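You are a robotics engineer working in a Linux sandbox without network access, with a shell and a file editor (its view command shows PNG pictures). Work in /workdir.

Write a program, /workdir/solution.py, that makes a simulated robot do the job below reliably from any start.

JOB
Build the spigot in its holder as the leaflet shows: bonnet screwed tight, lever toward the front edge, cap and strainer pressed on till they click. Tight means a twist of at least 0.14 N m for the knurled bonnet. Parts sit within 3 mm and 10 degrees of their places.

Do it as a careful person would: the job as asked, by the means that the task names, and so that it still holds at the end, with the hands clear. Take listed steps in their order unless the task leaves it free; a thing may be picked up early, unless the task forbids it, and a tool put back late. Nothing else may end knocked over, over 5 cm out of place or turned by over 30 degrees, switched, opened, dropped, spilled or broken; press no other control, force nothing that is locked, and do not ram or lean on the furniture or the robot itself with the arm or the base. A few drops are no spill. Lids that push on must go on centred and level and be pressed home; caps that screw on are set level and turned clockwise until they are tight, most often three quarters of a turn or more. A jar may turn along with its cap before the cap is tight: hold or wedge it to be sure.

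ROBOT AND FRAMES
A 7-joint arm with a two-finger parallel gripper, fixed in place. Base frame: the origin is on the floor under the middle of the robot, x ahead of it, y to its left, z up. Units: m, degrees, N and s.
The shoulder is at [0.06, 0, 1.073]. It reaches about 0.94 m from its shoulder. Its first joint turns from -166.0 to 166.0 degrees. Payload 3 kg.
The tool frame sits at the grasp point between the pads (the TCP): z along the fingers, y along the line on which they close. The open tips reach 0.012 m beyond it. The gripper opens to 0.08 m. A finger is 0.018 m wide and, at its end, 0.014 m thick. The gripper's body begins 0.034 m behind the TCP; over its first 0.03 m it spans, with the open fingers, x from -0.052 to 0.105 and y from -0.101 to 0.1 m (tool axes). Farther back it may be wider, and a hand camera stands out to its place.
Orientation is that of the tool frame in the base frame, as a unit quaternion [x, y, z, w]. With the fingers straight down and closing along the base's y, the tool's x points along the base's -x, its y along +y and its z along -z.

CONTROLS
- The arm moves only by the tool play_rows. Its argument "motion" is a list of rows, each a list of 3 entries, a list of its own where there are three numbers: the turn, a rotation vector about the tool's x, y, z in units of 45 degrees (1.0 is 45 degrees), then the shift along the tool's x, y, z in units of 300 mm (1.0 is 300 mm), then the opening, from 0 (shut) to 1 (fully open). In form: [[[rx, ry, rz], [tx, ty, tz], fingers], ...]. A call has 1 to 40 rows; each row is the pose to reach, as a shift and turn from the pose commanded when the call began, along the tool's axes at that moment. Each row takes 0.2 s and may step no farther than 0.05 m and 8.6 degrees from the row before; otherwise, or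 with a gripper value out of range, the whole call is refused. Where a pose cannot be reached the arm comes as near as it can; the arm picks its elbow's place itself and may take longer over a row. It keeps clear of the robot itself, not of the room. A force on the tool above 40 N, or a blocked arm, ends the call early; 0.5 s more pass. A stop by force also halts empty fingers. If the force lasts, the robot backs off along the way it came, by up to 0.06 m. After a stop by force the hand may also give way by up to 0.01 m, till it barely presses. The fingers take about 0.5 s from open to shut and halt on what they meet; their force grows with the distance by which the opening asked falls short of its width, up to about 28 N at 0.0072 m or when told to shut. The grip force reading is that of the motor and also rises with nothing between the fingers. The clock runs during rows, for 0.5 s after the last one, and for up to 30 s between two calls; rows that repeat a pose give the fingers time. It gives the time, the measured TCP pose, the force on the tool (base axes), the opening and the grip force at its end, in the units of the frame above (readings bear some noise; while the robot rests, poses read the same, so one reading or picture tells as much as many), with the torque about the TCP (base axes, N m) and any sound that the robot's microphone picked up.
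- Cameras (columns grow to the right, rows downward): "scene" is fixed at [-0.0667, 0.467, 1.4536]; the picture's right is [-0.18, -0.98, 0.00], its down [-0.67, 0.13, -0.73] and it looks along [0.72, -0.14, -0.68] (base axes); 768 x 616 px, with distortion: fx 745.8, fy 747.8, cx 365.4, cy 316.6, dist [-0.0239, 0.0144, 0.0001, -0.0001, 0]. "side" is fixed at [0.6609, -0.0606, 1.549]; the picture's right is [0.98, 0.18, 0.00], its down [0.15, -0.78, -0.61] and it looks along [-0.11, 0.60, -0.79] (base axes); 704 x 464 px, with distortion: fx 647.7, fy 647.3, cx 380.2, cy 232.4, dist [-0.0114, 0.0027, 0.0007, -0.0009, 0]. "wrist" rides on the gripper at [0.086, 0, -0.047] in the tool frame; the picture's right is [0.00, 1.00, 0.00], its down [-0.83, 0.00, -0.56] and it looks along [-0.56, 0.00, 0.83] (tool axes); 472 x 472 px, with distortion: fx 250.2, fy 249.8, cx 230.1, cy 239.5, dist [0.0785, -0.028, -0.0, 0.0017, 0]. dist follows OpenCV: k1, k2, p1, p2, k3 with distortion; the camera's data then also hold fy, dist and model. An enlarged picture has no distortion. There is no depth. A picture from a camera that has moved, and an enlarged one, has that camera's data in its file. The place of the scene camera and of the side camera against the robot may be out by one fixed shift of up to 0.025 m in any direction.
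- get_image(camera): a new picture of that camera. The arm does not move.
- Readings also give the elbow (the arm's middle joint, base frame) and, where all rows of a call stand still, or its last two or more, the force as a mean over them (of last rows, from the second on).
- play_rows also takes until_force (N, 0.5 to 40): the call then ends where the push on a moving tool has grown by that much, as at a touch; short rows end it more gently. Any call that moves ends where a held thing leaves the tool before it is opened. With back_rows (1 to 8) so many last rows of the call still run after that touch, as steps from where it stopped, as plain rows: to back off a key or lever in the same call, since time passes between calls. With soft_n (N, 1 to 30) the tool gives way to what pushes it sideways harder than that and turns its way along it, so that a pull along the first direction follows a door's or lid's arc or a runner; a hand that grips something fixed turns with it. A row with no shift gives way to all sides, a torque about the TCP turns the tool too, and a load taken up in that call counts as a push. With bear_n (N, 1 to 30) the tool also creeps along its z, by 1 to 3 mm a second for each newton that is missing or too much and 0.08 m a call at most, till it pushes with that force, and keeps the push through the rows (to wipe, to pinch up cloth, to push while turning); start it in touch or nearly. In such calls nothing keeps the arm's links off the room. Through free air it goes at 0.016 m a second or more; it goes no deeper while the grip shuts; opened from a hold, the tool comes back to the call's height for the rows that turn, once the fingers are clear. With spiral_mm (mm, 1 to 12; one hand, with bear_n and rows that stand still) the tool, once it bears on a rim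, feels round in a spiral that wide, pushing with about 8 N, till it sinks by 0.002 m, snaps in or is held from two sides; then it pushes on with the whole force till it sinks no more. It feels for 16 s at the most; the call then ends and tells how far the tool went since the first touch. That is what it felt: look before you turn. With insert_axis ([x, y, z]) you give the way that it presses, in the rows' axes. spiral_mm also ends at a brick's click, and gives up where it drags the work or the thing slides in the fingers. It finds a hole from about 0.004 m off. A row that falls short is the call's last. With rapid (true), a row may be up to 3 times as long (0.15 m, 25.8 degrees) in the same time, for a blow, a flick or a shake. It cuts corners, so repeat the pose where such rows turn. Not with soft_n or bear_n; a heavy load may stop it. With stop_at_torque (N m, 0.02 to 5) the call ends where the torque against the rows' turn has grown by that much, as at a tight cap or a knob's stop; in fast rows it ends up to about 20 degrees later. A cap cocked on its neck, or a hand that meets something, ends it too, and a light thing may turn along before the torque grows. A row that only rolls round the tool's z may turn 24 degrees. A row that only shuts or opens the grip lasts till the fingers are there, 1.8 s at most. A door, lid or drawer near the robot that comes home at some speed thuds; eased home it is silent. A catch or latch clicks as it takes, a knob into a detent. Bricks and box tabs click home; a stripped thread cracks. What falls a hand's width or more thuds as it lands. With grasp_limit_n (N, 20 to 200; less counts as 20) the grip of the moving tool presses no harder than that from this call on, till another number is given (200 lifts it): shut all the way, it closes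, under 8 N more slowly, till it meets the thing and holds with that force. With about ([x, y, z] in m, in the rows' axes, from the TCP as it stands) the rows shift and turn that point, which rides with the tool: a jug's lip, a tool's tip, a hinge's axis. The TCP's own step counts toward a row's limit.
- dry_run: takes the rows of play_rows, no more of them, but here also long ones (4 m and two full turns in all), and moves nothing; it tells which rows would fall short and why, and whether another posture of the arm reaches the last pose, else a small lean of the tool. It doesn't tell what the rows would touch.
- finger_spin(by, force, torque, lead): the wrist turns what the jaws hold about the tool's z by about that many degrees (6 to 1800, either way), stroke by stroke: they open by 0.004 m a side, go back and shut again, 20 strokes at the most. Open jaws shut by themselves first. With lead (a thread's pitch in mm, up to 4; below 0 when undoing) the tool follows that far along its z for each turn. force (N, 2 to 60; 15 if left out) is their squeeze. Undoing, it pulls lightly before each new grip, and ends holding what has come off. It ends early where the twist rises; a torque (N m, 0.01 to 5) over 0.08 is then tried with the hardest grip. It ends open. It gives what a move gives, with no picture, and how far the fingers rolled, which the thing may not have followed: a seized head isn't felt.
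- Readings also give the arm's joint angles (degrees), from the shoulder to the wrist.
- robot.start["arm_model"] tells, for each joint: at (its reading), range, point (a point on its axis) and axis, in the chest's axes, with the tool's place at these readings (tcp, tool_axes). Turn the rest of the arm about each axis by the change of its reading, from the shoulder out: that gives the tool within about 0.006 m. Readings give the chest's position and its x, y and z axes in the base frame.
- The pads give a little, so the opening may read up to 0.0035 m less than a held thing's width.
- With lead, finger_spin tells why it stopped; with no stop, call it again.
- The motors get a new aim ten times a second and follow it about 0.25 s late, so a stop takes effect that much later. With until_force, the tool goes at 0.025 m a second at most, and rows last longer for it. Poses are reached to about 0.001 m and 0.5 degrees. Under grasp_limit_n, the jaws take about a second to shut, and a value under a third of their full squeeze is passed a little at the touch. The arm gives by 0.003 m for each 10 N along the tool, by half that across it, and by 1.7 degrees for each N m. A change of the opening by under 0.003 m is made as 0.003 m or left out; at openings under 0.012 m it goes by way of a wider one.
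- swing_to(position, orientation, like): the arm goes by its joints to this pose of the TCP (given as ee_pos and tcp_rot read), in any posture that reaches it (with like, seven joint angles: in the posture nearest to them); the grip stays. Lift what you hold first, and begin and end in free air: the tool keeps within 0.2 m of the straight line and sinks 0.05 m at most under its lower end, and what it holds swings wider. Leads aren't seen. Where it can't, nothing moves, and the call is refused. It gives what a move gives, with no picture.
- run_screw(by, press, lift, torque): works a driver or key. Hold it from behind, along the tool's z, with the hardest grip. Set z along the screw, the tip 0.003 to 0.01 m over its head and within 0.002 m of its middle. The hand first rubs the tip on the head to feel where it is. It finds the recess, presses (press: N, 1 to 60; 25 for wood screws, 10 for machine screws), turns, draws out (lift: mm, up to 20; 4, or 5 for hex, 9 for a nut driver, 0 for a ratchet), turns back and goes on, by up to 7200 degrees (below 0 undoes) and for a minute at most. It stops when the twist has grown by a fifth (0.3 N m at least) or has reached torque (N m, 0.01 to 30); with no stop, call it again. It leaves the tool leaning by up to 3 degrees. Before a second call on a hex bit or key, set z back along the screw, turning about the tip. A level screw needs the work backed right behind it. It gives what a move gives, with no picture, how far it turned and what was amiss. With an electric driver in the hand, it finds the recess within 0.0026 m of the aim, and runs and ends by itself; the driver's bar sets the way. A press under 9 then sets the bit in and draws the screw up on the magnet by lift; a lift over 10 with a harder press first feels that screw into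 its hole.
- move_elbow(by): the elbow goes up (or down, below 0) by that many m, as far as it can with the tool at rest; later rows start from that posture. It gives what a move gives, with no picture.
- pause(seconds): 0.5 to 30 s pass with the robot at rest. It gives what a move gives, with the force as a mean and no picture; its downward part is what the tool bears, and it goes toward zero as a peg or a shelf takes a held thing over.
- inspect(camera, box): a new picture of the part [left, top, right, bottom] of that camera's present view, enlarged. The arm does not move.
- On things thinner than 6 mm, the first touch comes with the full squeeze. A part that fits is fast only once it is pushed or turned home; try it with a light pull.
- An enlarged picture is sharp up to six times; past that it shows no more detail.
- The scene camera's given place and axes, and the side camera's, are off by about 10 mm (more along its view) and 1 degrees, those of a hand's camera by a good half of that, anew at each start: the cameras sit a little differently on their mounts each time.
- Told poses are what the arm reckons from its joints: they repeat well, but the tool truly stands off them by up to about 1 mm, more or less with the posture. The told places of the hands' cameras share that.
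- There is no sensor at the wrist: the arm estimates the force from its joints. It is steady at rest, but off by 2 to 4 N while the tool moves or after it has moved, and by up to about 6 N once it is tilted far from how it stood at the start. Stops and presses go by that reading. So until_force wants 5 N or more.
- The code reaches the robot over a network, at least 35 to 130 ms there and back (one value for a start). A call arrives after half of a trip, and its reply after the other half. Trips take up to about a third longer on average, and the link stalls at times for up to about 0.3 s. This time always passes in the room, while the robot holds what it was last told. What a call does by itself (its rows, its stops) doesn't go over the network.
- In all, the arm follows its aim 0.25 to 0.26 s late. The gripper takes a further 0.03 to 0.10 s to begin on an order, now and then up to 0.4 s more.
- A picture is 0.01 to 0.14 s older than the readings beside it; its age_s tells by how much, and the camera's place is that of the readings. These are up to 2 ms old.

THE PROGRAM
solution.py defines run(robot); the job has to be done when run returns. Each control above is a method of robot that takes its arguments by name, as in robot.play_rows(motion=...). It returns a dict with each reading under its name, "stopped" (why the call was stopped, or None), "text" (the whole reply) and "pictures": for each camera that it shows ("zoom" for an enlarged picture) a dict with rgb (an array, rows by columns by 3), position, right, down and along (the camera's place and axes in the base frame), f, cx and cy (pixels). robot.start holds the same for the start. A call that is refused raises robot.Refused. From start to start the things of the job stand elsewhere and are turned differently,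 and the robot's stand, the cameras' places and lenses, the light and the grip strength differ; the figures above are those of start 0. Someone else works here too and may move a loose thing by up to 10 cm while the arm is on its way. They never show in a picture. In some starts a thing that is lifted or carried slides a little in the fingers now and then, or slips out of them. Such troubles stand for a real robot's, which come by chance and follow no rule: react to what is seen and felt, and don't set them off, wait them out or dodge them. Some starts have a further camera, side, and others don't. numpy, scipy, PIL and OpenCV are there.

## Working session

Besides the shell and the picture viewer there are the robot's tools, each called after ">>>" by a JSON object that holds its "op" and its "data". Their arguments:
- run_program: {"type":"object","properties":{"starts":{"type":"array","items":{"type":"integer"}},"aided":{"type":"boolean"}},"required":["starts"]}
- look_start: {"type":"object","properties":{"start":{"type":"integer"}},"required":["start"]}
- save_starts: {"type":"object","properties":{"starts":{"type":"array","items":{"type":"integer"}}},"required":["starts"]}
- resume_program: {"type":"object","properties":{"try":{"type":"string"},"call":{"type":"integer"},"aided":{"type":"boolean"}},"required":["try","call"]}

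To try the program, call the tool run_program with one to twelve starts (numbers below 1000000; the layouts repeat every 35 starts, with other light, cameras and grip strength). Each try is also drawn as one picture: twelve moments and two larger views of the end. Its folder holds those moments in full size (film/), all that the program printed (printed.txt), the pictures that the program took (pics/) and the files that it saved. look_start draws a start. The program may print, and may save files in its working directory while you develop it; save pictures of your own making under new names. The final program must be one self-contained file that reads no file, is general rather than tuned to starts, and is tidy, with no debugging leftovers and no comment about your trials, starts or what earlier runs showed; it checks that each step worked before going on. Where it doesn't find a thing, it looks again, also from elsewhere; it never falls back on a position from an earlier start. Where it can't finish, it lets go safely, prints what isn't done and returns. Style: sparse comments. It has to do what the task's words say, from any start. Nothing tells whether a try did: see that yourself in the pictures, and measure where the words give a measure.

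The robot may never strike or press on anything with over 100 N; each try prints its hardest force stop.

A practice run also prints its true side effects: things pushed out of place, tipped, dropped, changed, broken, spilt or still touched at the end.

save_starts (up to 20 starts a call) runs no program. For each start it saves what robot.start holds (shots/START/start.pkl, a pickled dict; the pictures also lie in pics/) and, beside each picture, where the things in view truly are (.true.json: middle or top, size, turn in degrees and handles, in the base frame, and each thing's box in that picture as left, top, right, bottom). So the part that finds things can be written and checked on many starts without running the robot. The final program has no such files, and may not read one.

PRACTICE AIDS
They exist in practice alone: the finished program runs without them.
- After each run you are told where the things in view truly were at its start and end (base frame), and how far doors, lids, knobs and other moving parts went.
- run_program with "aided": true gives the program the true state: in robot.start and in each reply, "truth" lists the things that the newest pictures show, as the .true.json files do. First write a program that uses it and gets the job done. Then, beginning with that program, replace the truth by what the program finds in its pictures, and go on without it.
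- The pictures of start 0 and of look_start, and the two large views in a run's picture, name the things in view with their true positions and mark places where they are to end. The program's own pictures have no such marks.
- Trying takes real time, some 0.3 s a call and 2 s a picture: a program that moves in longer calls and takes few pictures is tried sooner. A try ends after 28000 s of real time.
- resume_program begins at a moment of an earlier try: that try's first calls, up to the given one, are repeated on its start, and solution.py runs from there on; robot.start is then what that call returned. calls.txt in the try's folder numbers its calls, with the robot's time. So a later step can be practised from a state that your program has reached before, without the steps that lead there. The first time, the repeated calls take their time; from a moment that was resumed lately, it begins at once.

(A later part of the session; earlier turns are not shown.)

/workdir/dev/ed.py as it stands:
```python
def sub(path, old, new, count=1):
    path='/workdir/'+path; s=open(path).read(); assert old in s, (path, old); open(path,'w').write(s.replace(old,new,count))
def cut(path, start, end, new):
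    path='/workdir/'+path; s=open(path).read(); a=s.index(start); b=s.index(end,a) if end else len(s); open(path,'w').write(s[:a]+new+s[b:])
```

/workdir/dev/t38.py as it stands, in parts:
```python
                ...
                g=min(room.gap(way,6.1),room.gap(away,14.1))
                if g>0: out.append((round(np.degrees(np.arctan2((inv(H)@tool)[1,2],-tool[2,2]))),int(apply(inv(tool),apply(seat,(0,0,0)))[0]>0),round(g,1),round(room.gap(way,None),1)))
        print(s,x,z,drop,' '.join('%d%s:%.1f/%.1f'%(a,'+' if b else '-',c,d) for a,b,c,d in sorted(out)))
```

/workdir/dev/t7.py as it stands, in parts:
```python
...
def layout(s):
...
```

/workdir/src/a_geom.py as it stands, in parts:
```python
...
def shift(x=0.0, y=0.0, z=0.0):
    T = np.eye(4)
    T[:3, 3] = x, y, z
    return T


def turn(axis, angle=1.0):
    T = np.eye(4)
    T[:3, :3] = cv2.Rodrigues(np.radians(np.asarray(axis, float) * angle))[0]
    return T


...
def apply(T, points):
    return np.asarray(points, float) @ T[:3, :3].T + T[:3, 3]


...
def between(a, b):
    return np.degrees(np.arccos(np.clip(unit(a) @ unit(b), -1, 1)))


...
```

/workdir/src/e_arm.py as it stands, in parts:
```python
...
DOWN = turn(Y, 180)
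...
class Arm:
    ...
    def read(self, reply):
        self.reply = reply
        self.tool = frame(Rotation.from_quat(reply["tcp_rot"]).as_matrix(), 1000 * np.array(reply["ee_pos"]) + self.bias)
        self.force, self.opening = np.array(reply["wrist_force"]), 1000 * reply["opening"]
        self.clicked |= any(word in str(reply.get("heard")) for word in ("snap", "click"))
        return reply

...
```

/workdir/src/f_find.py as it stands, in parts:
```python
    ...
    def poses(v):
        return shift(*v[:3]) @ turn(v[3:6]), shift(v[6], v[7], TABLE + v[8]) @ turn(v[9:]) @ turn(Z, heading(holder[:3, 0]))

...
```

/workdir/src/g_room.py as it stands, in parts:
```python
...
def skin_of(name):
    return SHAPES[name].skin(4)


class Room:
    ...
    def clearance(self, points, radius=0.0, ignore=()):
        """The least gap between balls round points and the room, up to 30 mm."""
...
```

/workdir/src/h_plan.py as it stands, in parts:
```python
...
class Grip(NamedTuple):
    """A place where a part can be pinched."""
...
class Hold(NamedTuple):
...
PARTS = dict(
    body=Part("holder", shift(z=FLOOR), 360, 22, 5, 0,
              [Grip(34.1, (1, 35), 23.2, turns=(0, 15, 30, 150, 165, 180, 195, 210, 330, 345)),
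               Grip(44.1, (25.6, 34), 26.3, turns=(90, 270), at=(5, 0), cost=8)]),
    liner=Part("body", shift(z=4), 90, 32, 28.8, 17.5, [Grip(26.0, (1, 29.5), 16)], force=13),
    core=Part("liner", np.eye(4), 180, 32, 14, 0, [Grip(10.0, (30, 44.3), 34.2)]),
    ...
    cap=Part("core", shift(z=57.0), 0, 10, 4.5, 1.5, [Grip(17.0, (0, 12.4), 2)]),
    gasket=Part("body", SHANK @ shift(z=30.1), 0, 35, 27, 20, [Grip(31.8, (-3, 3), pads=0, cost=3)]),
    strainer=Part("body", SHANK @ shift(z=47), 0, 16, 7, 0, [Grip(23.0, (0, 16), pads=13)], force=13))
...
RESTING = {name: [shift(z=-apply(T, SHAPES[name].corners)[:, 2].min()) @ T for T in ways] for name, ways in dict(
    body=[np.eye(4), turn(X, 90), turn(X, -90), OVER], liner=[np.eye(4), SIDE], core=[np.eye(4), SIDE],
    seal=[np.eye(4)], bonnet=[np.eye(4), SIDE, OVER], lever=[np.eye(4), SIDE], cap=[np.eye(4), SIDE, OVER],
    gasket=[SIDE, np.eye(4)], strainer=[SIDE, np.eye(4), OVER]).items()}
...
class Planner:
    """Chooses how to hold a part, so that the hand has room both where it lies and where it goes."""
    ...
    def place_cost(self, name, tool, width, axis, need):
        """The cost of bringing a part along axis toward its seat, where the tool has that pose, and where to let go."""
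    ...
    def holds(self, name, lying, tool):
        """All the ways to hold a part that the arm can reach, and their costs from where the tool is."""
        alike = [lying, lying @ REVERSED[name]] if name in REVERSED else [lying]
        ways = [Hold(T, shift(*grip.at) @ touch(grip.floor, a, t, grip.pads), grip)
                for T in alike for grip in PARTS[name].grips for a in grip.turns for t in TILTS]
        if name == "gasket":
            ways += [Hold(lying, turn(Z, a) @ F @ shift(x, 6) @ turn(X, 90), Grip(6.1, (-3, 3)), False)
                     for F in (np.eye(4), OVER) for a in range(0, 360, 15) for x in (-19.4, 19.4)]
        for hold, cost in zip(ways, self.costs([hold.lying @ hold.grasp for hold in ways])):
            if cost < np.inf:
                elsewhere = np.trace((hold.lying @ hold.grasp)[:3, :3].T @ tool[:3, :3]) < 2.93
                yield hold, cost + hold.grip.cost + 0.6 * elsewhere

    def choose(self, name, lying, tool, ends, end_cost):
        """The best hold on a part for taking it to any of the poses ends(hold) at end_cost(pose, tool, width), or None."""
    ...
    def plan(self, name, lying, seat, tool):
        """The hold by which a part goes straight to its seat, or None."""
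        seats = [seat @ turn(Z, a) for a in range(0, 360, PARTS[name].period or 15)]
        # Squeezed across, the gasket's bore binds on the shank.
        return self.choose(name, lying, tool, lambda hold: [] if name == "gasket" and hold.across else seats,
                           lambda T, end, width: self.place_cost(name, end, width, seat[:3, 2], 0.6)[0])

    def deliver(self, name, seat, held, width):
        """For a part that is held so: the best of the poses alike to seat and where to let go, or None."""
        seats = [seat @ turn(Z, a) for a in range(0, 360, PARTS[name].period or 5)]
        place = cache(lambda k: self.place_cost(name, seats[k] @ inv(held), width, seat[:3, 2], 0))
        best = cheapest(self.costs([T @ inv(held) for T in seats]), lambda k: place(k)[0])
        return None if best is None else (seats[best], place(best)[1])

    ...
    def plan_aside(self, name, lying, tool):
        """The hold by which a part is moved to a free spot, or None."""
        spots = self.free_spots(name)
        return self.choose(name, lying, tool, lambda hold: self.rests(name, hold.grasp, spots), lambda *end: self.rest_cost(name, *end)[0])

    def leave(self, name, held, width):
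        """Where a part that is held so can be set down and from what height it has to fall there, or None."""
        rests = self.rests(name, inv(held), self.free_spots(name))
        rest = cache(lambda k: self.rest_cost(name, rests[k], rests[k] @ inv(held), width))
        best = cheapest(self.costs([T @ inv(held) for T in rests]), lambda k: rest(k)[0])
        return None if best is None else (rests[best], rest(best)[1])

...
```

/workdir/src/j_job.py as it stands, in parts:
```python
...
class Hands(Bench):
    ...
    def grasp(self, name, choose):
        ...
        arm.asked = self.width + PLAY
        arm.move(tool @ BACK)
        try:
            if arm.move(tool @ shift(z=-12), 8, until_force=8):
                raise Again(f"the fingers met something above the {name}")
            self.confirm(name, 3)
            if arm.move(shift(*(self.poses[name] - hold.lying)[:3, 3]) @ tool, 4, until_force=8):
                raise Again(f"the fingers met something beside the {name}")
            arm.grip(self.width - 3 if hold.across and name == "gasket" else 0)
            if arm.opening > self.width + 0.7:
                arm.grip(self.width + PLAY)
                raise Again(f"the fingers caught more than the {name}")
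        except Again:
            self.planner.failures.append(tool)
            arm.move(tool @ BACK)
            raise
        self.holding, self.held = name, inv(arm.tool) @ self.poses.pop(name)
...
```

```bash
cd /workdir && sed -i 's/if g>0: out/if g>-6: out/' dev/t38.py && OMP_NUM_THREADS=1 python3 dev/t38.py 0 2 2>&1 | cut -c1-260
```

```text
0 19.4 6 20 -20-:-5.1/-4.0 -20+:-5.4/-4.9 -10-:-3.5/-3.5 -10+:-3.5/-3.5
0 19.4 6 23.5 -20-:-5.1/-4.0 -20+:-5.4/-4.9 -10-:-3.5/-3.5 -10+:-3.5/-3.5 30-:-5.4/-5.4 30+:-5.4/-5.4
0 19.4 9 20 -10-:-5.0/-3.6 -10-:-3.0/-3.0 -10+:-5.1/-3.5 -10+:-3.0/-3.0 10-:-5.0/-3.6 10+:-5.1/-3.5
0 19.4 9 23.5 -10-:-4.9/-3.6 -10-:-3.0/-3.0 -10+:-5.1/-3.5 -10+:-3.0/-3.0 10-:-4.9/-3.6 10+:-5.1/-3.5
0 19.4 12 20 -10-:-1.3/-1.3 -10+:-1.3/-1.3 0-:-5.5/-5.5 0-:-5.5/-5.5 0+:-5.5/-5.5 0+:-5.5/-5.5 30-:-5.8/-5.8 30+:-5.0/-5.0
0 19.4 12 23.5 -10-:-1.3/-1.3 -10+:-1.3/-1.3 0-:-5.5/-5.5 0-:-5.5/-5.5 0+:-5.5/-5.5 0+:-5.5/-5.5 30-:-5.8/-5.8 30+:-5.0/-5.0 40-:-5.6/-5.6 40+:-5.6/-5.6
0 18.6 15 20 -10-:-1.7/-1.7 -10+:-1.6/-1.6 10-:-4.0/-4.0 10+:-4.0/-4.0 30-:-4.1/-4.1 30+:-3.6/-3.6
0 18.6 15 23.5 -10-:-1.7/-1.7 -10+:-1.6/-1.6 10-:-4.0/-4.0 10+:-4.0/-4.0 30-:-4.1/-4.1 30+:-3.6/-3.6
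0 16 19 20 -20-:-3.4/-3.4 -20+:-3.7/-3.7 -10-:-5.5/-5.5 -10-:-3.1/-3.1 -10+:-5.7/-5.7 -10+:-3.1/-3.1 0-:-5.9/-5.9 0-:-5.9/-5.9 0+:-5.9/-5.9 0+:-5.9/-5.9 10-:-5.5/-5.5 10-:-3.1/-3.1 10+:-5.7/-5.7 10+:-3.1/-3.1 20-:-5.3/-5.3 20-:-3.4/-3.4 20+:-5.1/-5.1 20+:-3.7/
0 16 19 23.5 -20-:-3.4/-3.4 -20+:-3.7/-3.7 -10-:-5.5/-5.5 -10-:-3.3/-3.3 -10+:-5.7/-5.7 -10+:-3.3/-3.3 0-:-5.9/-5.9 0-:-5.9/-5.9 0+:-5.9/-5.9 0+:-5.9/-5.9 10-:-5.5/-5.5 10-:-3.3/-3.3 10+:-5.7/-5.7 10+:-3.3/-3.3 20-:-5.3/-5.3 20-:-3.4/-3.4 20+:-5.1/-5.1 20+:-3.
0 12 21 20 -20-:-3.1/-3.1 -20+:-3.2/-3.2 -10-:-4.3/-4.3 -10-:-3.9/-3.9 -10+:-3.9/-3.9 -10+:-3.4/-3.4 0-:-3.9/-3.9 0-:-3.9/-3.9 0+:-3.9/-3.9 0+:-3.9/-3.9 10-:-4.3/-4.3 10-:-3.9/-3.9 10+:-3.9/-3.9 10+:-3.4/-3.4 20-:-4.3/-4.3 20-:-3.1/-3.1 20+:-4.3/-4.3 20+:-3.2/
0 12 21 23.5 -20-:-3.1/-3.1 -20+:-3.2/-3.2 -10-:-4.3/-4.3 -10-:-3.9/-3.9 -10+:-3.9/-3.9 -10+:-3.4/-3.4 0-:-3.9/-3.9 0-:-3.9/-3.9 0+:-3.9/-3.9 0+:-3.9/-3.9 10-:-4.3/-4.3 10-:-3.9/-3.9 10+:-3.9/-3.9 10+:-3.4/-3.4 20-:-4.3/-4.3 20-:-3.1/-3.1 20+:-4.3/-4.3 20+:-3.
0 8 22.4 20 -20-:-2.0/-2.0 -20+:-2.4/-2.4 -10-:-4.2/-4.2 -10-:-4.2/-4.2 -10+:-4.2/-4.2 -10+:-4.0/-4.0 0-:-3.5/-3.5 0-:-3.5/-3.5 0+:-3.5/-3.5 0+:-3.5/-3.5 10-:-4.2/-4.2 10-:-4.2/-4.2 10+:-4.2/-4.2 10+:-4.0/-4.0 20-:-2.0/-2.0 20-:-1.6/-1.6 20+:-2.4/-2.4 20+:-1.6
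0 8 22.4 23.5 -20-:-2.0/-2.0 -20+:-2.4/-2.4 -10-:-4.2/-4.2 -10-:-4.2/-4.2 -10+:-4.2/-4.2 -10+:-4.0/-4.0 0-:-3.5/-3.5 0-:-3.5/-3.5 0+:-3.5/-3.5 0+:-3.5/-3.5 10-:-4.2/-4.2 10-:-4.2/-4.2 10+:-4.2/-4.2 10+:-4.0/-4.0 20-:-2.0/-2.0 20-:-1.6/-1.6 20+:-2.4/-2.4 20+:-1
0 0 22.4 20 -20-:-2.6/-2.6 -20-:-2.6/-2.6 -20-:-2.6/-2.6 -20-:-2.6/-2.6 -10-:-4.2/-4.2 -10-:-4.2/-4.2 -10-:-4.0/-4.0 -10-:-4.0/-4.0 0-:-3.5/-3.5 0-:-3.5/-3.5 0+:-3.5/-3.5 0+:-3.5/-3.5 10-:-4.2/-4.2 10-:-4.2/-4.2 10-:-4.0/-4.0 10-:-4.0/-4.0 20-:-2.6/-2.6 20-:-2
0 0 22.4 23.5 -20-:-2.6/-2.6 -20-:-2.6/-2.6 -20-:-2.6/-2.6 -20-:-2.6/-2.6 -10-:-4.2/-4.2 -10-:-4.2/-4.2 -10-:-4.0/-4.0 -10-:-4.0/-4.0 0-:-3.5/-3.5 0-:-3.5/-3.5 0+:-3.5/-3.5 0+:-3.5/-3.5 10-:-4.2/-4.2 10-:-4.2/-4.2 10-:-4.0/-4.0 10-:-4.0/-4.0 20-:-2.6/-2.6 20-:
2 19.4 6 20 -60-:1.0/1.3 -60+:0.3/5.1 -50-:-4.1/-4.1 -50+:-4.1/-4.1 -50+:0.8/6.0 -40-:1.0/1.7 -40+:1.0/3.9 -30-:-5.6/-5.6 -30-:0.3/0.3 -30+:0.3/0.3 -20-:-5.1/-4.0 -20+:1.0/1.5 -10+:-3.5/-3.5 60+:-1.9/-1.9
2 19.4 6 23.5 -60-:1.3/1.3 -50-:-4.3/-4.3 -50+:-4.3/-4.3 -50+:2.4/6.0 -40-:1.7/1.7 -40+:2.4/3.8 -30-:-5.6/-5.6 -30-:0.3/0.3 -30+:0.3/0.3 -20-:-5.1/-4.0 -20+:1.5/1.5 -10+:-3.5/-3.5 30-:-5.4/-5.4 30+:-5.4/-5.4 60+:-1.9/-1.9
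2 19.4 9 20 -50-:-2.5/-2.5 -50+:-2.5/-2.5 -50+:1.6/8.3 -40-:1.6/4.0 -40+:1.6/5.8 -30-:1.6/2.9 -30+:1.6/2.9 -20+:1.6/4.2 -10-:-5.0/-3.6 -10+:-3.0/-3.0 10+:-5.1/-3.5 60+:-1.7/-1.7
2 19.4 9 23.5 -50-:-2.5/-2.5 -50+:-2.5/-2.5 -50+:2.4/8.3 -40-:2.4/4.0 -40+:2.4/5.7 -30-:2.4/2.9 -30+:2.4/2.9 -20+:2.4/4.2 -10-:-4.9/-3.6 -10+:-3.0/-3.0 10+:-5.1/-3.5 50+:-6.0/-6.0 60+:-1.7/-1.7
2 19.4 12 20 -50-:0.4/0.4 -50+:0.5/0.5 -50+:2.0/10.6 -40-:-4.4/-4.4 -40-:2.0/6.3 -40+:-4.1/-4.1 -40+:2.0/7.7 -30-:-5.8/-5.8 -30-:2.0/5.5 -30+:-4.9/-4.9 -30+:2.0/5.5 -20+:2.0/2.0 -10+:-1.3/-1.3 0-:-5.5/-5.5 0+:-5.5/-5.5 30+:-5.0/-5.0 60+:0.9/0.9
2 19.4 12 23.5 -50-:0.3/0.3 -50+:0.3/0.3 -50+:2.4/10.6 -40-:-4.4/-4.4 -40-:2.4/6.3 -40+:-4.1/-4.1 -40+:2.4/7.7 -30-:-5.8/-5.8 -30-:2.4/5.5 -30+:-4.9/-4.9 -30+:2.4/5.5 -20+:2.0/2.0 -10+:-1.3/-1.3 0-:-5.5/-5.5 0+:-5.5/-5.5 30+:-5.0/-5.0 40-:-5.6/-5.6 40+:-5.6/-5
2 18.6 15 20 -50-:2.0/2.8 -50+:2.0/12.3 -40-:-2.3/-2.3 -40-:2.0/9.0 -40+:-2.1/-2.1 -40+:2.0/9.0 -30-:-4.1/-4.1 -30+:-3.6/-3.6 -30+:2.0/7.8 -20+:2.0/3.5 -10+:-1.6/-1.6 10-:-4.0/-4.0 30+:-3.6/-3.6 60+:-0.7/-0.7
2 18.6 15 23.5 -50-:2.0/2.8 -50+:2.0/12.3 -40-:-2.3/-2.3 -40-:2.0/9.0 -40+:-2.1/-2.1 -40+:2.0/9.0 -30-:-4.1/-4.1 -30+:-3.6/-3.6 -30+:2.0/7.8 -20+:2.0/3.5 -10+:-1.6/-1.6 10-:-4.0/-4.0 30+:-3.6/-3.6 60-:-5.4/-5.0 60+:-5.9/-5.9 60+:-0.7/-0.7
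2 16 19 20 -50-:1.9/6.6 -50+:1.9/15.0 -40-:1.4/1.4 -40-:1.9/9.6 -40+:1.4/1.4 -40+:1.9/9.6 -30-:-2.2/-2.2 -30+:-2.7/-2.7 -30+:1.9/10.1 -20-:-3.4/-3.4 -20+:1.9/2.7 -10-:-5.5/-5.5 -10+:-3.1/-3.1 0-:-5.9/-5.9 0+:-5.9/-5.9 10-:-3.1/-3.1 10+:-5.7/-5.7 20-:-5.3/-5.3 
2 16 19 23.5 -50-:1.9/6.6 -50+:1.9/15.0 -40-:1.4/1.4 -40-:1.9/9.6 -40+:1.4/1.4 -40+:1.9/9.6 -30-:-2.2/-2.2 -30+:-2.7/-2.7 -30+:1.9/10.1 -20-:-3.4/-3.4 -20+:1.9/2.7 -10-:-5.5/-5.5 -10+:-3.3/-3.3 0-:-5.9/-5.9 0+:-5.9/-5.9 10-:-3.3/-3.3 10+:-5.7/-5.7 20-:-5.3/-5.
2 12 21 20 -50-:-5.6/-5.6 -50-:1.5/8.8 -50+:1.5/15.0 -40-:1.5/1.8 -40-:1.5/12.2 -40+:1.5/1.8 -40+:1.5/12.2 -30-:-1.2/-1.2 -30+:-0.9/-0.9 -30+:1.5/3.4 -20-:-3.1/-3.1 -20+:-0.5/-0.5 -10-:-4.3/-4.3 -10+:-3.9/-3.9 0-:-3.9/-3.9 0+:-3.9/-3.9 10-:-3.9/-3.9 10+:-3.4/-
2 12 21 23.5 -50-:-5.6/-5.6 -50-:1.5/8.8 -50+:1.5/14.9 -40-:1.5/1.8 -40-:1.5/12.2 -40+:1.5/1.8 -40+:1.5/12.2 -30-:-1.2/-1.2 -30+:-0.9/-0.9 -30+:1.5/3.3 -20-:-3.1/-3.1 -20+:-0.5/-0.5 -10-:-4.3/-4.3 -10+:-3.9/-3.9 0-:-3.9/-3.9 0+:-3.9/-3.9 10-:-3.9/-3.9 10+:-3.4
2 8 22.4 20 -50-:-1.6/-1.6 -50-:2.0/9.8 -50+:2.0/13.7 -40-:2.0/5.5 -40-:2.0/11.4 -40+:2.0/5.5 -40+:2.0/11.8 -30-:-0.1/-0.1 -30+:-0.1/-0.1 -30+:2.0/3.7 -20-:-2.0/-2.0 -20+:-1.1/-1.1 -10-:-4.2/-4.2 -10+:-4.2/-4.2 0-:-3.5/-3.5 0+:-3.5/-3.5 10-:-4.2/-4.2 10+:-4.0/
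2 8 22.4 23.5 -50-:-1.6/-1.6 -50-:2.4/9.8 -50+:2.4/13.7 -40-:2.4/5.5 -40-:2.4/11.4 -40+:2.4/5.5 -40+:2.4/11.8 -30-:-0.1/-0.1 -30+:-0.1/-0.1 -30+:2.4/3.6 -20-:-2.0/-2.0 -20+:-1.2/-1.2 -10-:-4.2/-4.2 -10+:-4.2/-4.2 0-:-3.5/-3.5 0+:-3.5/-3.5 10-:-4.2/-4.2 10+:-4.
2 0 22.4 20 -50-:2.0/12.7 -50-:2.0/12.7 -40-:2.0/6.2 -40-:2.0/6.2 -40+:2.0/6.2 -40+:2.0/6.2 -30-:1.6/1.6 -30-:1.6/1.6 -20+:-2.6/-2.6 -20+:-2.6/-2.6 -10-:-4.0/-4.0 -10-:-4.0/-4.0 0-:-3.5/-3.5 0-:-3.5/-3.5 10-:-4.2/-4.2 10-:-4.2/-4.2 20-:-2.6/-2.6 20-:-2.6/-2.6 
2 0 22.4 23.5 -50-:2.4/12.7 -50-:2.4/12.7 -40-:2.4/6.2 -40-:2.4/6.2 -40+:2.4/6.2 -40+:2.4/6.2 -30-:1.6/1.6 -30-:1.6/1.6 -20+:-2.6/-2.6 -20+:-2.6/-2.6 -10-:-4.0/-4.0 -10-:-4.0/-4.0 0-:-3.5/-3.5 0-:-3.5/-3.5 10-:-4.2/-4.2 10-:-4.2/-4.2 20-:-2.6/-2.6 20-:-2.6/-2.
```

```bash
cd /workdir && for d in runs/04[124]_start*; do grep -B1 "gasket inserted" $d/notes.txt | sed "s|^|$(basename $d) |" | cut -c1-190; done
```

```text
041_start0 c333 in hand [-0.6 -0.4 8.5 | z 0.933 0.016 -0.360 yaw 179.5] 0.78 change [0.2, -0.1, -0.0] [0.0, -0.1, 0.0] open 31.20 7.20 #146
041_start0 c333 gasket inserted [-0.39 -0.01 19.84 | 0.3 -0.0 0.3] [3.2, -6.4, -1.2] False
041_start1 c405 in hand [19.5 0.1 10.1 | z 0.009 -1.000 -0.007 yaw -1.1] 0.81 change [0.0, -0.0, -0.0] [0.0, -0.0, 0.1] open 5.50 45.20 #172
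041_start1 c405 gasket inserted [0.02 -0.04 19.96 | 0.1 -0.2 0.1] [2.7, 1.0, 0.8] False
041_start3 c348 in hand [-0.1 0.1 8.4 | z 0.986 -0.008 -0.169 yaw -176.7] 0.74 change [0.3, 0.1, -0.1] [-0.0, 0.2, -0.4] open 31.20 12.50 #149
041_start3 c348 gasket inserted [0.05 0.55 19.39 | 0.2 0.1 -0.0] [1.8, -0.4, -2.2] False
042_start10 c386 in hand [19.8 -0.4 10.3 | z -0.021 -1.000 -0.010 yaw -3.4] 0.83 change [0.0, -0.0, -0.0] [-0.1, 0.0, 0.1] open 5.40 33.80 #182
042_start10 c386 gasket inserted [0.01 0.04 19.82 | -0.2 0.1 -0.1] [3.0, -5.2, 1.0] False
042_start11 c392 in hand [-0.4 0.1 7.6 | z 0.986 0.001 -0.165 yaw 179.1] 0.78 change [0.0, -0.0, -0.0] [-0.0, 0.4, -0.3] open 31.30 10.50 #171
042_start11 c392 gasket inserted [-0.01 0.20 21.22 | 0.2 0.4 0.3] [2.3, -1.0, -0.9] False
042_start5 c372 in hand [-0.4 -0.1 8.6 | z -0.885 -0.013 -0.466 yaw -179.5] 0.74 change [-0.0, 0.0, -0.1] [-0.1, -7.6, 0.6] open 31.30 8.00 #174
042_start5 c372 gasket inserted [0.11 0.29 19.88 | 0.9 -7.7 -0.1] [2.3, -0.5, -0.5] False
042_start7 c348 in hand [19.7 -0.2 7.9 | z -0.011 -1.000 -0.009 yaw -93.3] 0.80 change [0.0, -0.0, -0.0] [0.1, -0.0, 0.2] open 5.60 24.20 #167
042_start7 c348 gasket inserted [0.10 -0.23 19.65 | 0.1 0.3 0.1] [0.1, 0.5, 0.2] False
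042_start8 c392 in hand [0.2 0.1 3.4 | z 0.966 -0.006 -0.257 yaw -178.9] 0.80 change [0.0, -0.0, 0.0] [0.0, 3.4, -0.0] open 29.90 3.50 #177
042_start8 c392 gasket inserted [3.41 -0.46 20.33 | -0.2 3.1 0.2] [1.5, -2.8, 5.4] False
044_start12 c382 in hand [19.0 0.3 11.6 | z -0.009 -1.000 -0.000 yaw -4.0] 0.85 change [1.9, -0.0, -1.0] [0.0, -0.0, 0.2] open 5.60 27.40 #178
044_start12 c382 gasket inserted [-0.63 -1.27 30.29 | -0.2 -0.2 -0.1] [2.5, 1.2, 0.3] False
044_start12 --
044_start12 c394 in hand [19.0 0.3 11.6 | z -0.009 -1.000 0.000 yaw 1.5] 0.84 change [-0.0, -0.0, 0.0] [-0.0, 0.0, 0.1] open 5.60 26.40 #185
044_start12 c394 gasket inserted [-0.38 -0.13 19.51 | 0.1 -0.1 -0.1] [1.4, 0.9, 0.1] False
044_start13 c370 in hand [0.3 -0.1 3.0 | z 0.955 0.012 -0.296 yaw 179.8] 0.76 change [0.0, -0.0, -0.1] [0.0, -2.0, 0.2] open 31.60 7.70 #163
044_start13 c370 gasket inserted [-0.51 -0.18 19.73 | -0.2 -1.8 0.0] [1.2, -2.3, 1.4] False
044_start15 c390 in hand [18.6 -0.2 11.3 | z -0.021 -1.000 -0.012 yaw 180.0] 0.86 change [-0.4, 0.0, 0.5] [-0.1, 0.0, 0.1] open 5.60 30.70 #160
044_start15 c390 gasket inserted [0.38 -0.27 19.29 | 0.0 -0.0 -0.1] [1.1, -0.5, -0.8] False
044_start6 c321 in hand [19.0 -0.1 8.9 | z 0.002 -1.000 -0.001 yaw -179.6] 0.83 change [0.5, -0.0, -0.5] [0.0, 0.0, 0.0] open 5.50 32.90 #145
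044_start6 c321 gasket inserted [-0.52 -0.66 19.23 | 0.2 0.0 0.2] [3.5, -2.5, -0.8] False
044_start8 c344 in hand [-1.4 0.0 7.8 | z -0.795 -0.024 -0.606 yaw -180.0] 0.79 change [-1.9, 0.0, -0.5] [-0.6, -17.1, 1.2] open 31.40 8.70 #156
044_start8 c344 gasket inserted [0.3 -0.3 29.1 | z -0.296 -0.022 0.955 yaw -0.1] [-2.6, -2.4, -0.5] False
044_start9 c328 in hand [19.0 -0.1 9.8 | z 0.004 -1.000 -0.002 yaw -179.5] 0.85 change [0.0, -0.0, -0.0] [0.0, 0.0, -0.0] open 5.50 23.90 #144
044_start9 c328 gasket inserted [-0.54 0.11 19.79 | -0.1 0.2 0.0] [-0.7, -0.1, 1.2] False
```

```bash
cd /workdir && cat > /tmp/e1.py <<'EOF'
exec(open('dev/ed.py').read())
sub('src/h_plan.py', '''        # Squeezed across, the gasket's bore binds on the shank.
        return self.choose(name, lying, tool, lambda hold: [] if name == "gasket" and hold.across else seats,
                           lambda T, end, width: self.place_cost(name, end, width, seat[:3, 2], 0.6)[0])''',
'''        return self.choose(name, lying, tool, lambda hold: seats, lambda T, end, width: self.place_cost(name, end, width, seat[:3, 2], 0.6)[0])''')
sub('src/h_plan.py', '0, 35, 27, 20, [Grip(31.8, (-3, 3), pads=0, cost=3)]', '0, 35, 29.2, 20, [Grip(31.8, (-3, 3), pads=0, cost=7)]')
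sub('src/h_plan.py', '''        if name == "gasket":
            ways += [Hold(lying, turn(Z, a) @ F @ shift(x, 6)''', '''        if name == "gasket":
            # Taken by its wall it stays round.
            ways += [Hold(lying, turn(Z, a) @ F @ shift(x, 9)''')
sub('src/j_job.py', 'self.width - 3 if hold.across', 'self.width - 2.2 if hold.across')
EOF
python3 /tmp/e1.py && export OMP_NUM_THREADS=1 && (python3 dev/t7.py 0 4 10 14 22 32 > /tmp/a.txt 2>&1 & python3 dev/t7.py 3 5 11 13 21 25 31 33 > /tmp/b.txt 2>&1; wait; sort -n /tmp/a.txt /tmp/b.txt)
cat > dev/t39.py <<'EOF'
__name__='x'
exec(open('dev/t7.py').read())
rng=np.random.default_rng(1)
name=sys.argv[1]; way=int(sys.argv[2])
for s in map(int,sys.argv[3:]):
    room=layout(s); pl=Planner(room)
    for n,p in PARTS.items():
        seat=room.poses[p.base]@p.seat
        if n==name: break
        room.poses[n]=seat
    room.poses.pop(name,None); out=[]
    for k in range(4):
        while True:
            T=room.poses['holder']@shift(rng.uniform(-220,160),rng.uniform(-170,100))@turn(Z,rng.uniform(0,360))@RESTING[name][way]
            if room.clearance(apply(T,skin_of(name)),ignore=('bench',))>8: break
        room.poses[name]=T; log=''
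        for step in range(4):
            r=pl.plan(name,room.poses[name],seat,DOWN)
            if r is not None:
                P=r.lying@r.grasp; del room.poses[name]; g=pl.deliver(name,seat,inv(r.grasp),r.width)[0]@r.grasp
                log+=f'{between(-Z,P[:3,2]):.0f}>{between(-Z,g[:3,2]):.0f}w{r.width:.0f}'; break
            r=pl.plan_aside(name,room.poses[name],DOWN)
            if r is None: log+='STUCK'; del room.poses[name]; break
            P=r.lying@r.grasp; del room.poses[name]; g,h=pl.leave(name,inv(r.grasp),r.width); room.poses[name]=g
            log+=f'aside({between(-Z,P[:3,2]):.0f}>{between(-Z,(g@r.grasp)[:3,2]):.0f} z{g[2,2]:.0f} h{h}) '
        else: del room.poses[name]; log+='LOOP'
        out.append(log)
    print(name,way,s,' | '.join(out),flush=True)
EOF
(python3 dev/t39.py body 1 4 0 12 > /tmp/a.txt 2>&1; python3 dev/t39.py gasket 1 4 0 12 >> /tmp/a.txt 2>&1;  python3 dev/t39.py core 1 4 0 12 >> /tmp/a.txt 2>&1 ) & (python3 dev/t39.py liner 1 4 0 12 > /tmp/b.txt 2>&1; python3 dev/t39.py bonnet 2 4 0 12 >> /tmp/b.txt 2>&1;  python3 dev/t39.py cap 2 4 0 12 >> /tmp/b.txt 2>&1); wait; cat /tmp/a.txt /tmp/b.txt
```

```text
0 bod 0>0|lin 10>10 p0|cor 0>0|sea 0>0 p0|bon 0>0|lev 0>0|cap 10>10 p0|gas 20>21 p20|str 13>11 p0 18s
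3 bod 0>0|lin 0>0 p0|cor 34>34|sea 20>20 p0|bon 10>10|lev 10>10|cap 0>0 p0|gasket NONE p25|str 13>11 p0 14s
4 bod 0>0|lin 0>0 p0|cor 0>0|seal NONE p0|bon 0>0|lev 0>0w12|cap 0>0 p0|gas 30>36 p25|strainer NONE p0 10s
5 bod 0>0|lin 0>0 p0|cor 0>0|sea 20>20 p0|bon 10>10|lev 0>0|cap 20>20 p0|gas 15>15w6 p25|str 3>5d2 p0 17s
10 bod 0>0|lin 0>0 p0|cor 0>0|sea 0>0 p0|bon 0>0|lev 0>0w62|cap 0>0 p0|gas 20>21 p20|str 13>11 p0 21s
11 bod 0>0|lin 0>0 p0|cor 0>0|sea 0>0 p0|bon 10>10|lev 0>0|cap 10>10 p0|gas 10>18d22 p20|str 13>11 p0 19s
13 bod 0>0|lin 10>10 p0|cor 0>0|sea 10>10 p0|bon 0>0|lev 0>0|cap 0>0 p0|gas 20>28 p25|str 13>11 p15 25s
14 bod 0>0|lin 0>0 p0|cor 0>0|sea 28>28 p0|bon 0>0|lev 0>0|cap 0>0 p0|gas 20>28 p20|str 13>11 p0 17s
21 bod 0>0|lin 28>28 p0|cor 0>0|seal NONE p0|bon 0>0|lev 20>20|cap 0>0 p0|gasket NONE p25|str 3>5d2 p15 11s
22 bod 0>0|lin 0>0 p0|cor 0>0|seal NONE p0|bon 0>0|lev 0>0w62|cap 0>0 p0|gas 20>25 p10|strainer NONE p15 9s
25 bod 0>0|lin 0>0 p0|cor 0>0|seal NONE p0|bon 0>0|lev 0>0|cap 0>0 p0|gas 30>36 p25|strainer NONE p0 9s
31 bod 28>28|lin 0>0 p0|cor 0>0|sea 20>20 p0|bonnet NONE|lev 0>0w62|cap 0>0 p0|gasket NONE p25|str 13>11 p0 15s
32 bod 0>0|lin 0>0 p0|cor 20>20|sea 34>34 p0|bon 20>20|lev 0>0w12|cap 0>0 p0|gas 20>28 p36|strainer NONE p15 20s
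33 bod 10>10|lin 0>0 p0|cor 0>0|sea 20>20 p0|bon 0>0|lev 0>0|cap 0>0 p0|gas 10>14 p20|str 3>5d2 p0 13s
Still running in the background as job /tmp/bash_jobs.1000/5d0849196513 (pid 9631).
```

```bash
cd /workdir; cat /tmp/a.txt /tmp/b.txt; ps aux | grep "dev/t" | grep -v grep; cat /tmp/bash_jobs.1000/5d0849196513/rc
```

```text
body 1 4 STUCK | STUCK | STUCK | aside(30>60 z1 h0) 0>0w34
body 1 0 aside(30>60 z1 h0) 0>0w34 | STUCK | STUCK | aside(50>40 z1 h3) 0>0w34
body 1 12 STUCK | STUCK | STUCK | STUCK
gasket 1 4 STUCK | STUCK | STUCK | STUCK
gasket 1 0 STUCK | STUCK | STUCK | STUCK
gasket 1 12 STUCK | STUCK | STUCK | STUCK
core 1 4 aside(10>10 z0 h0) aside(0>0 z0 h0) aside(0>0 z0 h0) aside(0>0 z0 h0) LOOP | aside(0>0 z0 h0) aside(0>0 z0 h0) aside(0>0 z0 h0) aside(0>0 z0 h0) LOOP | STUCK | STUCK
core 1 0 aside(10>10 z0 h0) aside(10>10 z0 h0) aside(0>0 z0 h0) aside(0>0 z0 h0) LOOP | aside(15>0 z0 h0) aside(0>0 z0 h0) aside(0>0 z0 h0) aside(0>0 z0 h0) LOOP | 30>60w10 | aside(20>20 z0 h0) 50>40w10
core 1 12 50>40w10 | aside(0>0 z0 h0) 50>40w10 | aside(20>20 z0 h0) aside(0>0 z0 h0) aside(0>0 z0 h0) aside(0>0 z0 h0) LOOP | 50>40w10
liner 1 4 aside(10>10 z0 h0) 38>52w26 | 30>60w26 | aside(15>0 z0 h0) 45>45w26 | aside(10>10 z0 h0) 38>52w26
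liner 1 0 STUCK | 38>52w26 | 38>52w26 | 38>52w26
liner 1 12 30>60w26 | 30>60w26 | aside(0>0 z0 h0) 30>60w26 | 30>60w26
bonnet 2 4 STUCK | STUCK | STUCK | STUCK
bonnet 2 0 STUCK | STUCK | STUCK | STUCK
bonnet 2 12 STUCK | STUCK | STUCK | STUCK
cap 2 4 STUCK | STUCK | STUCK | STUCK
cap 2 0 STUCK | STUCK | STUCK | STUCK
cap 2 12 STUCK | STUCK | STUCK | STUCK
0
```

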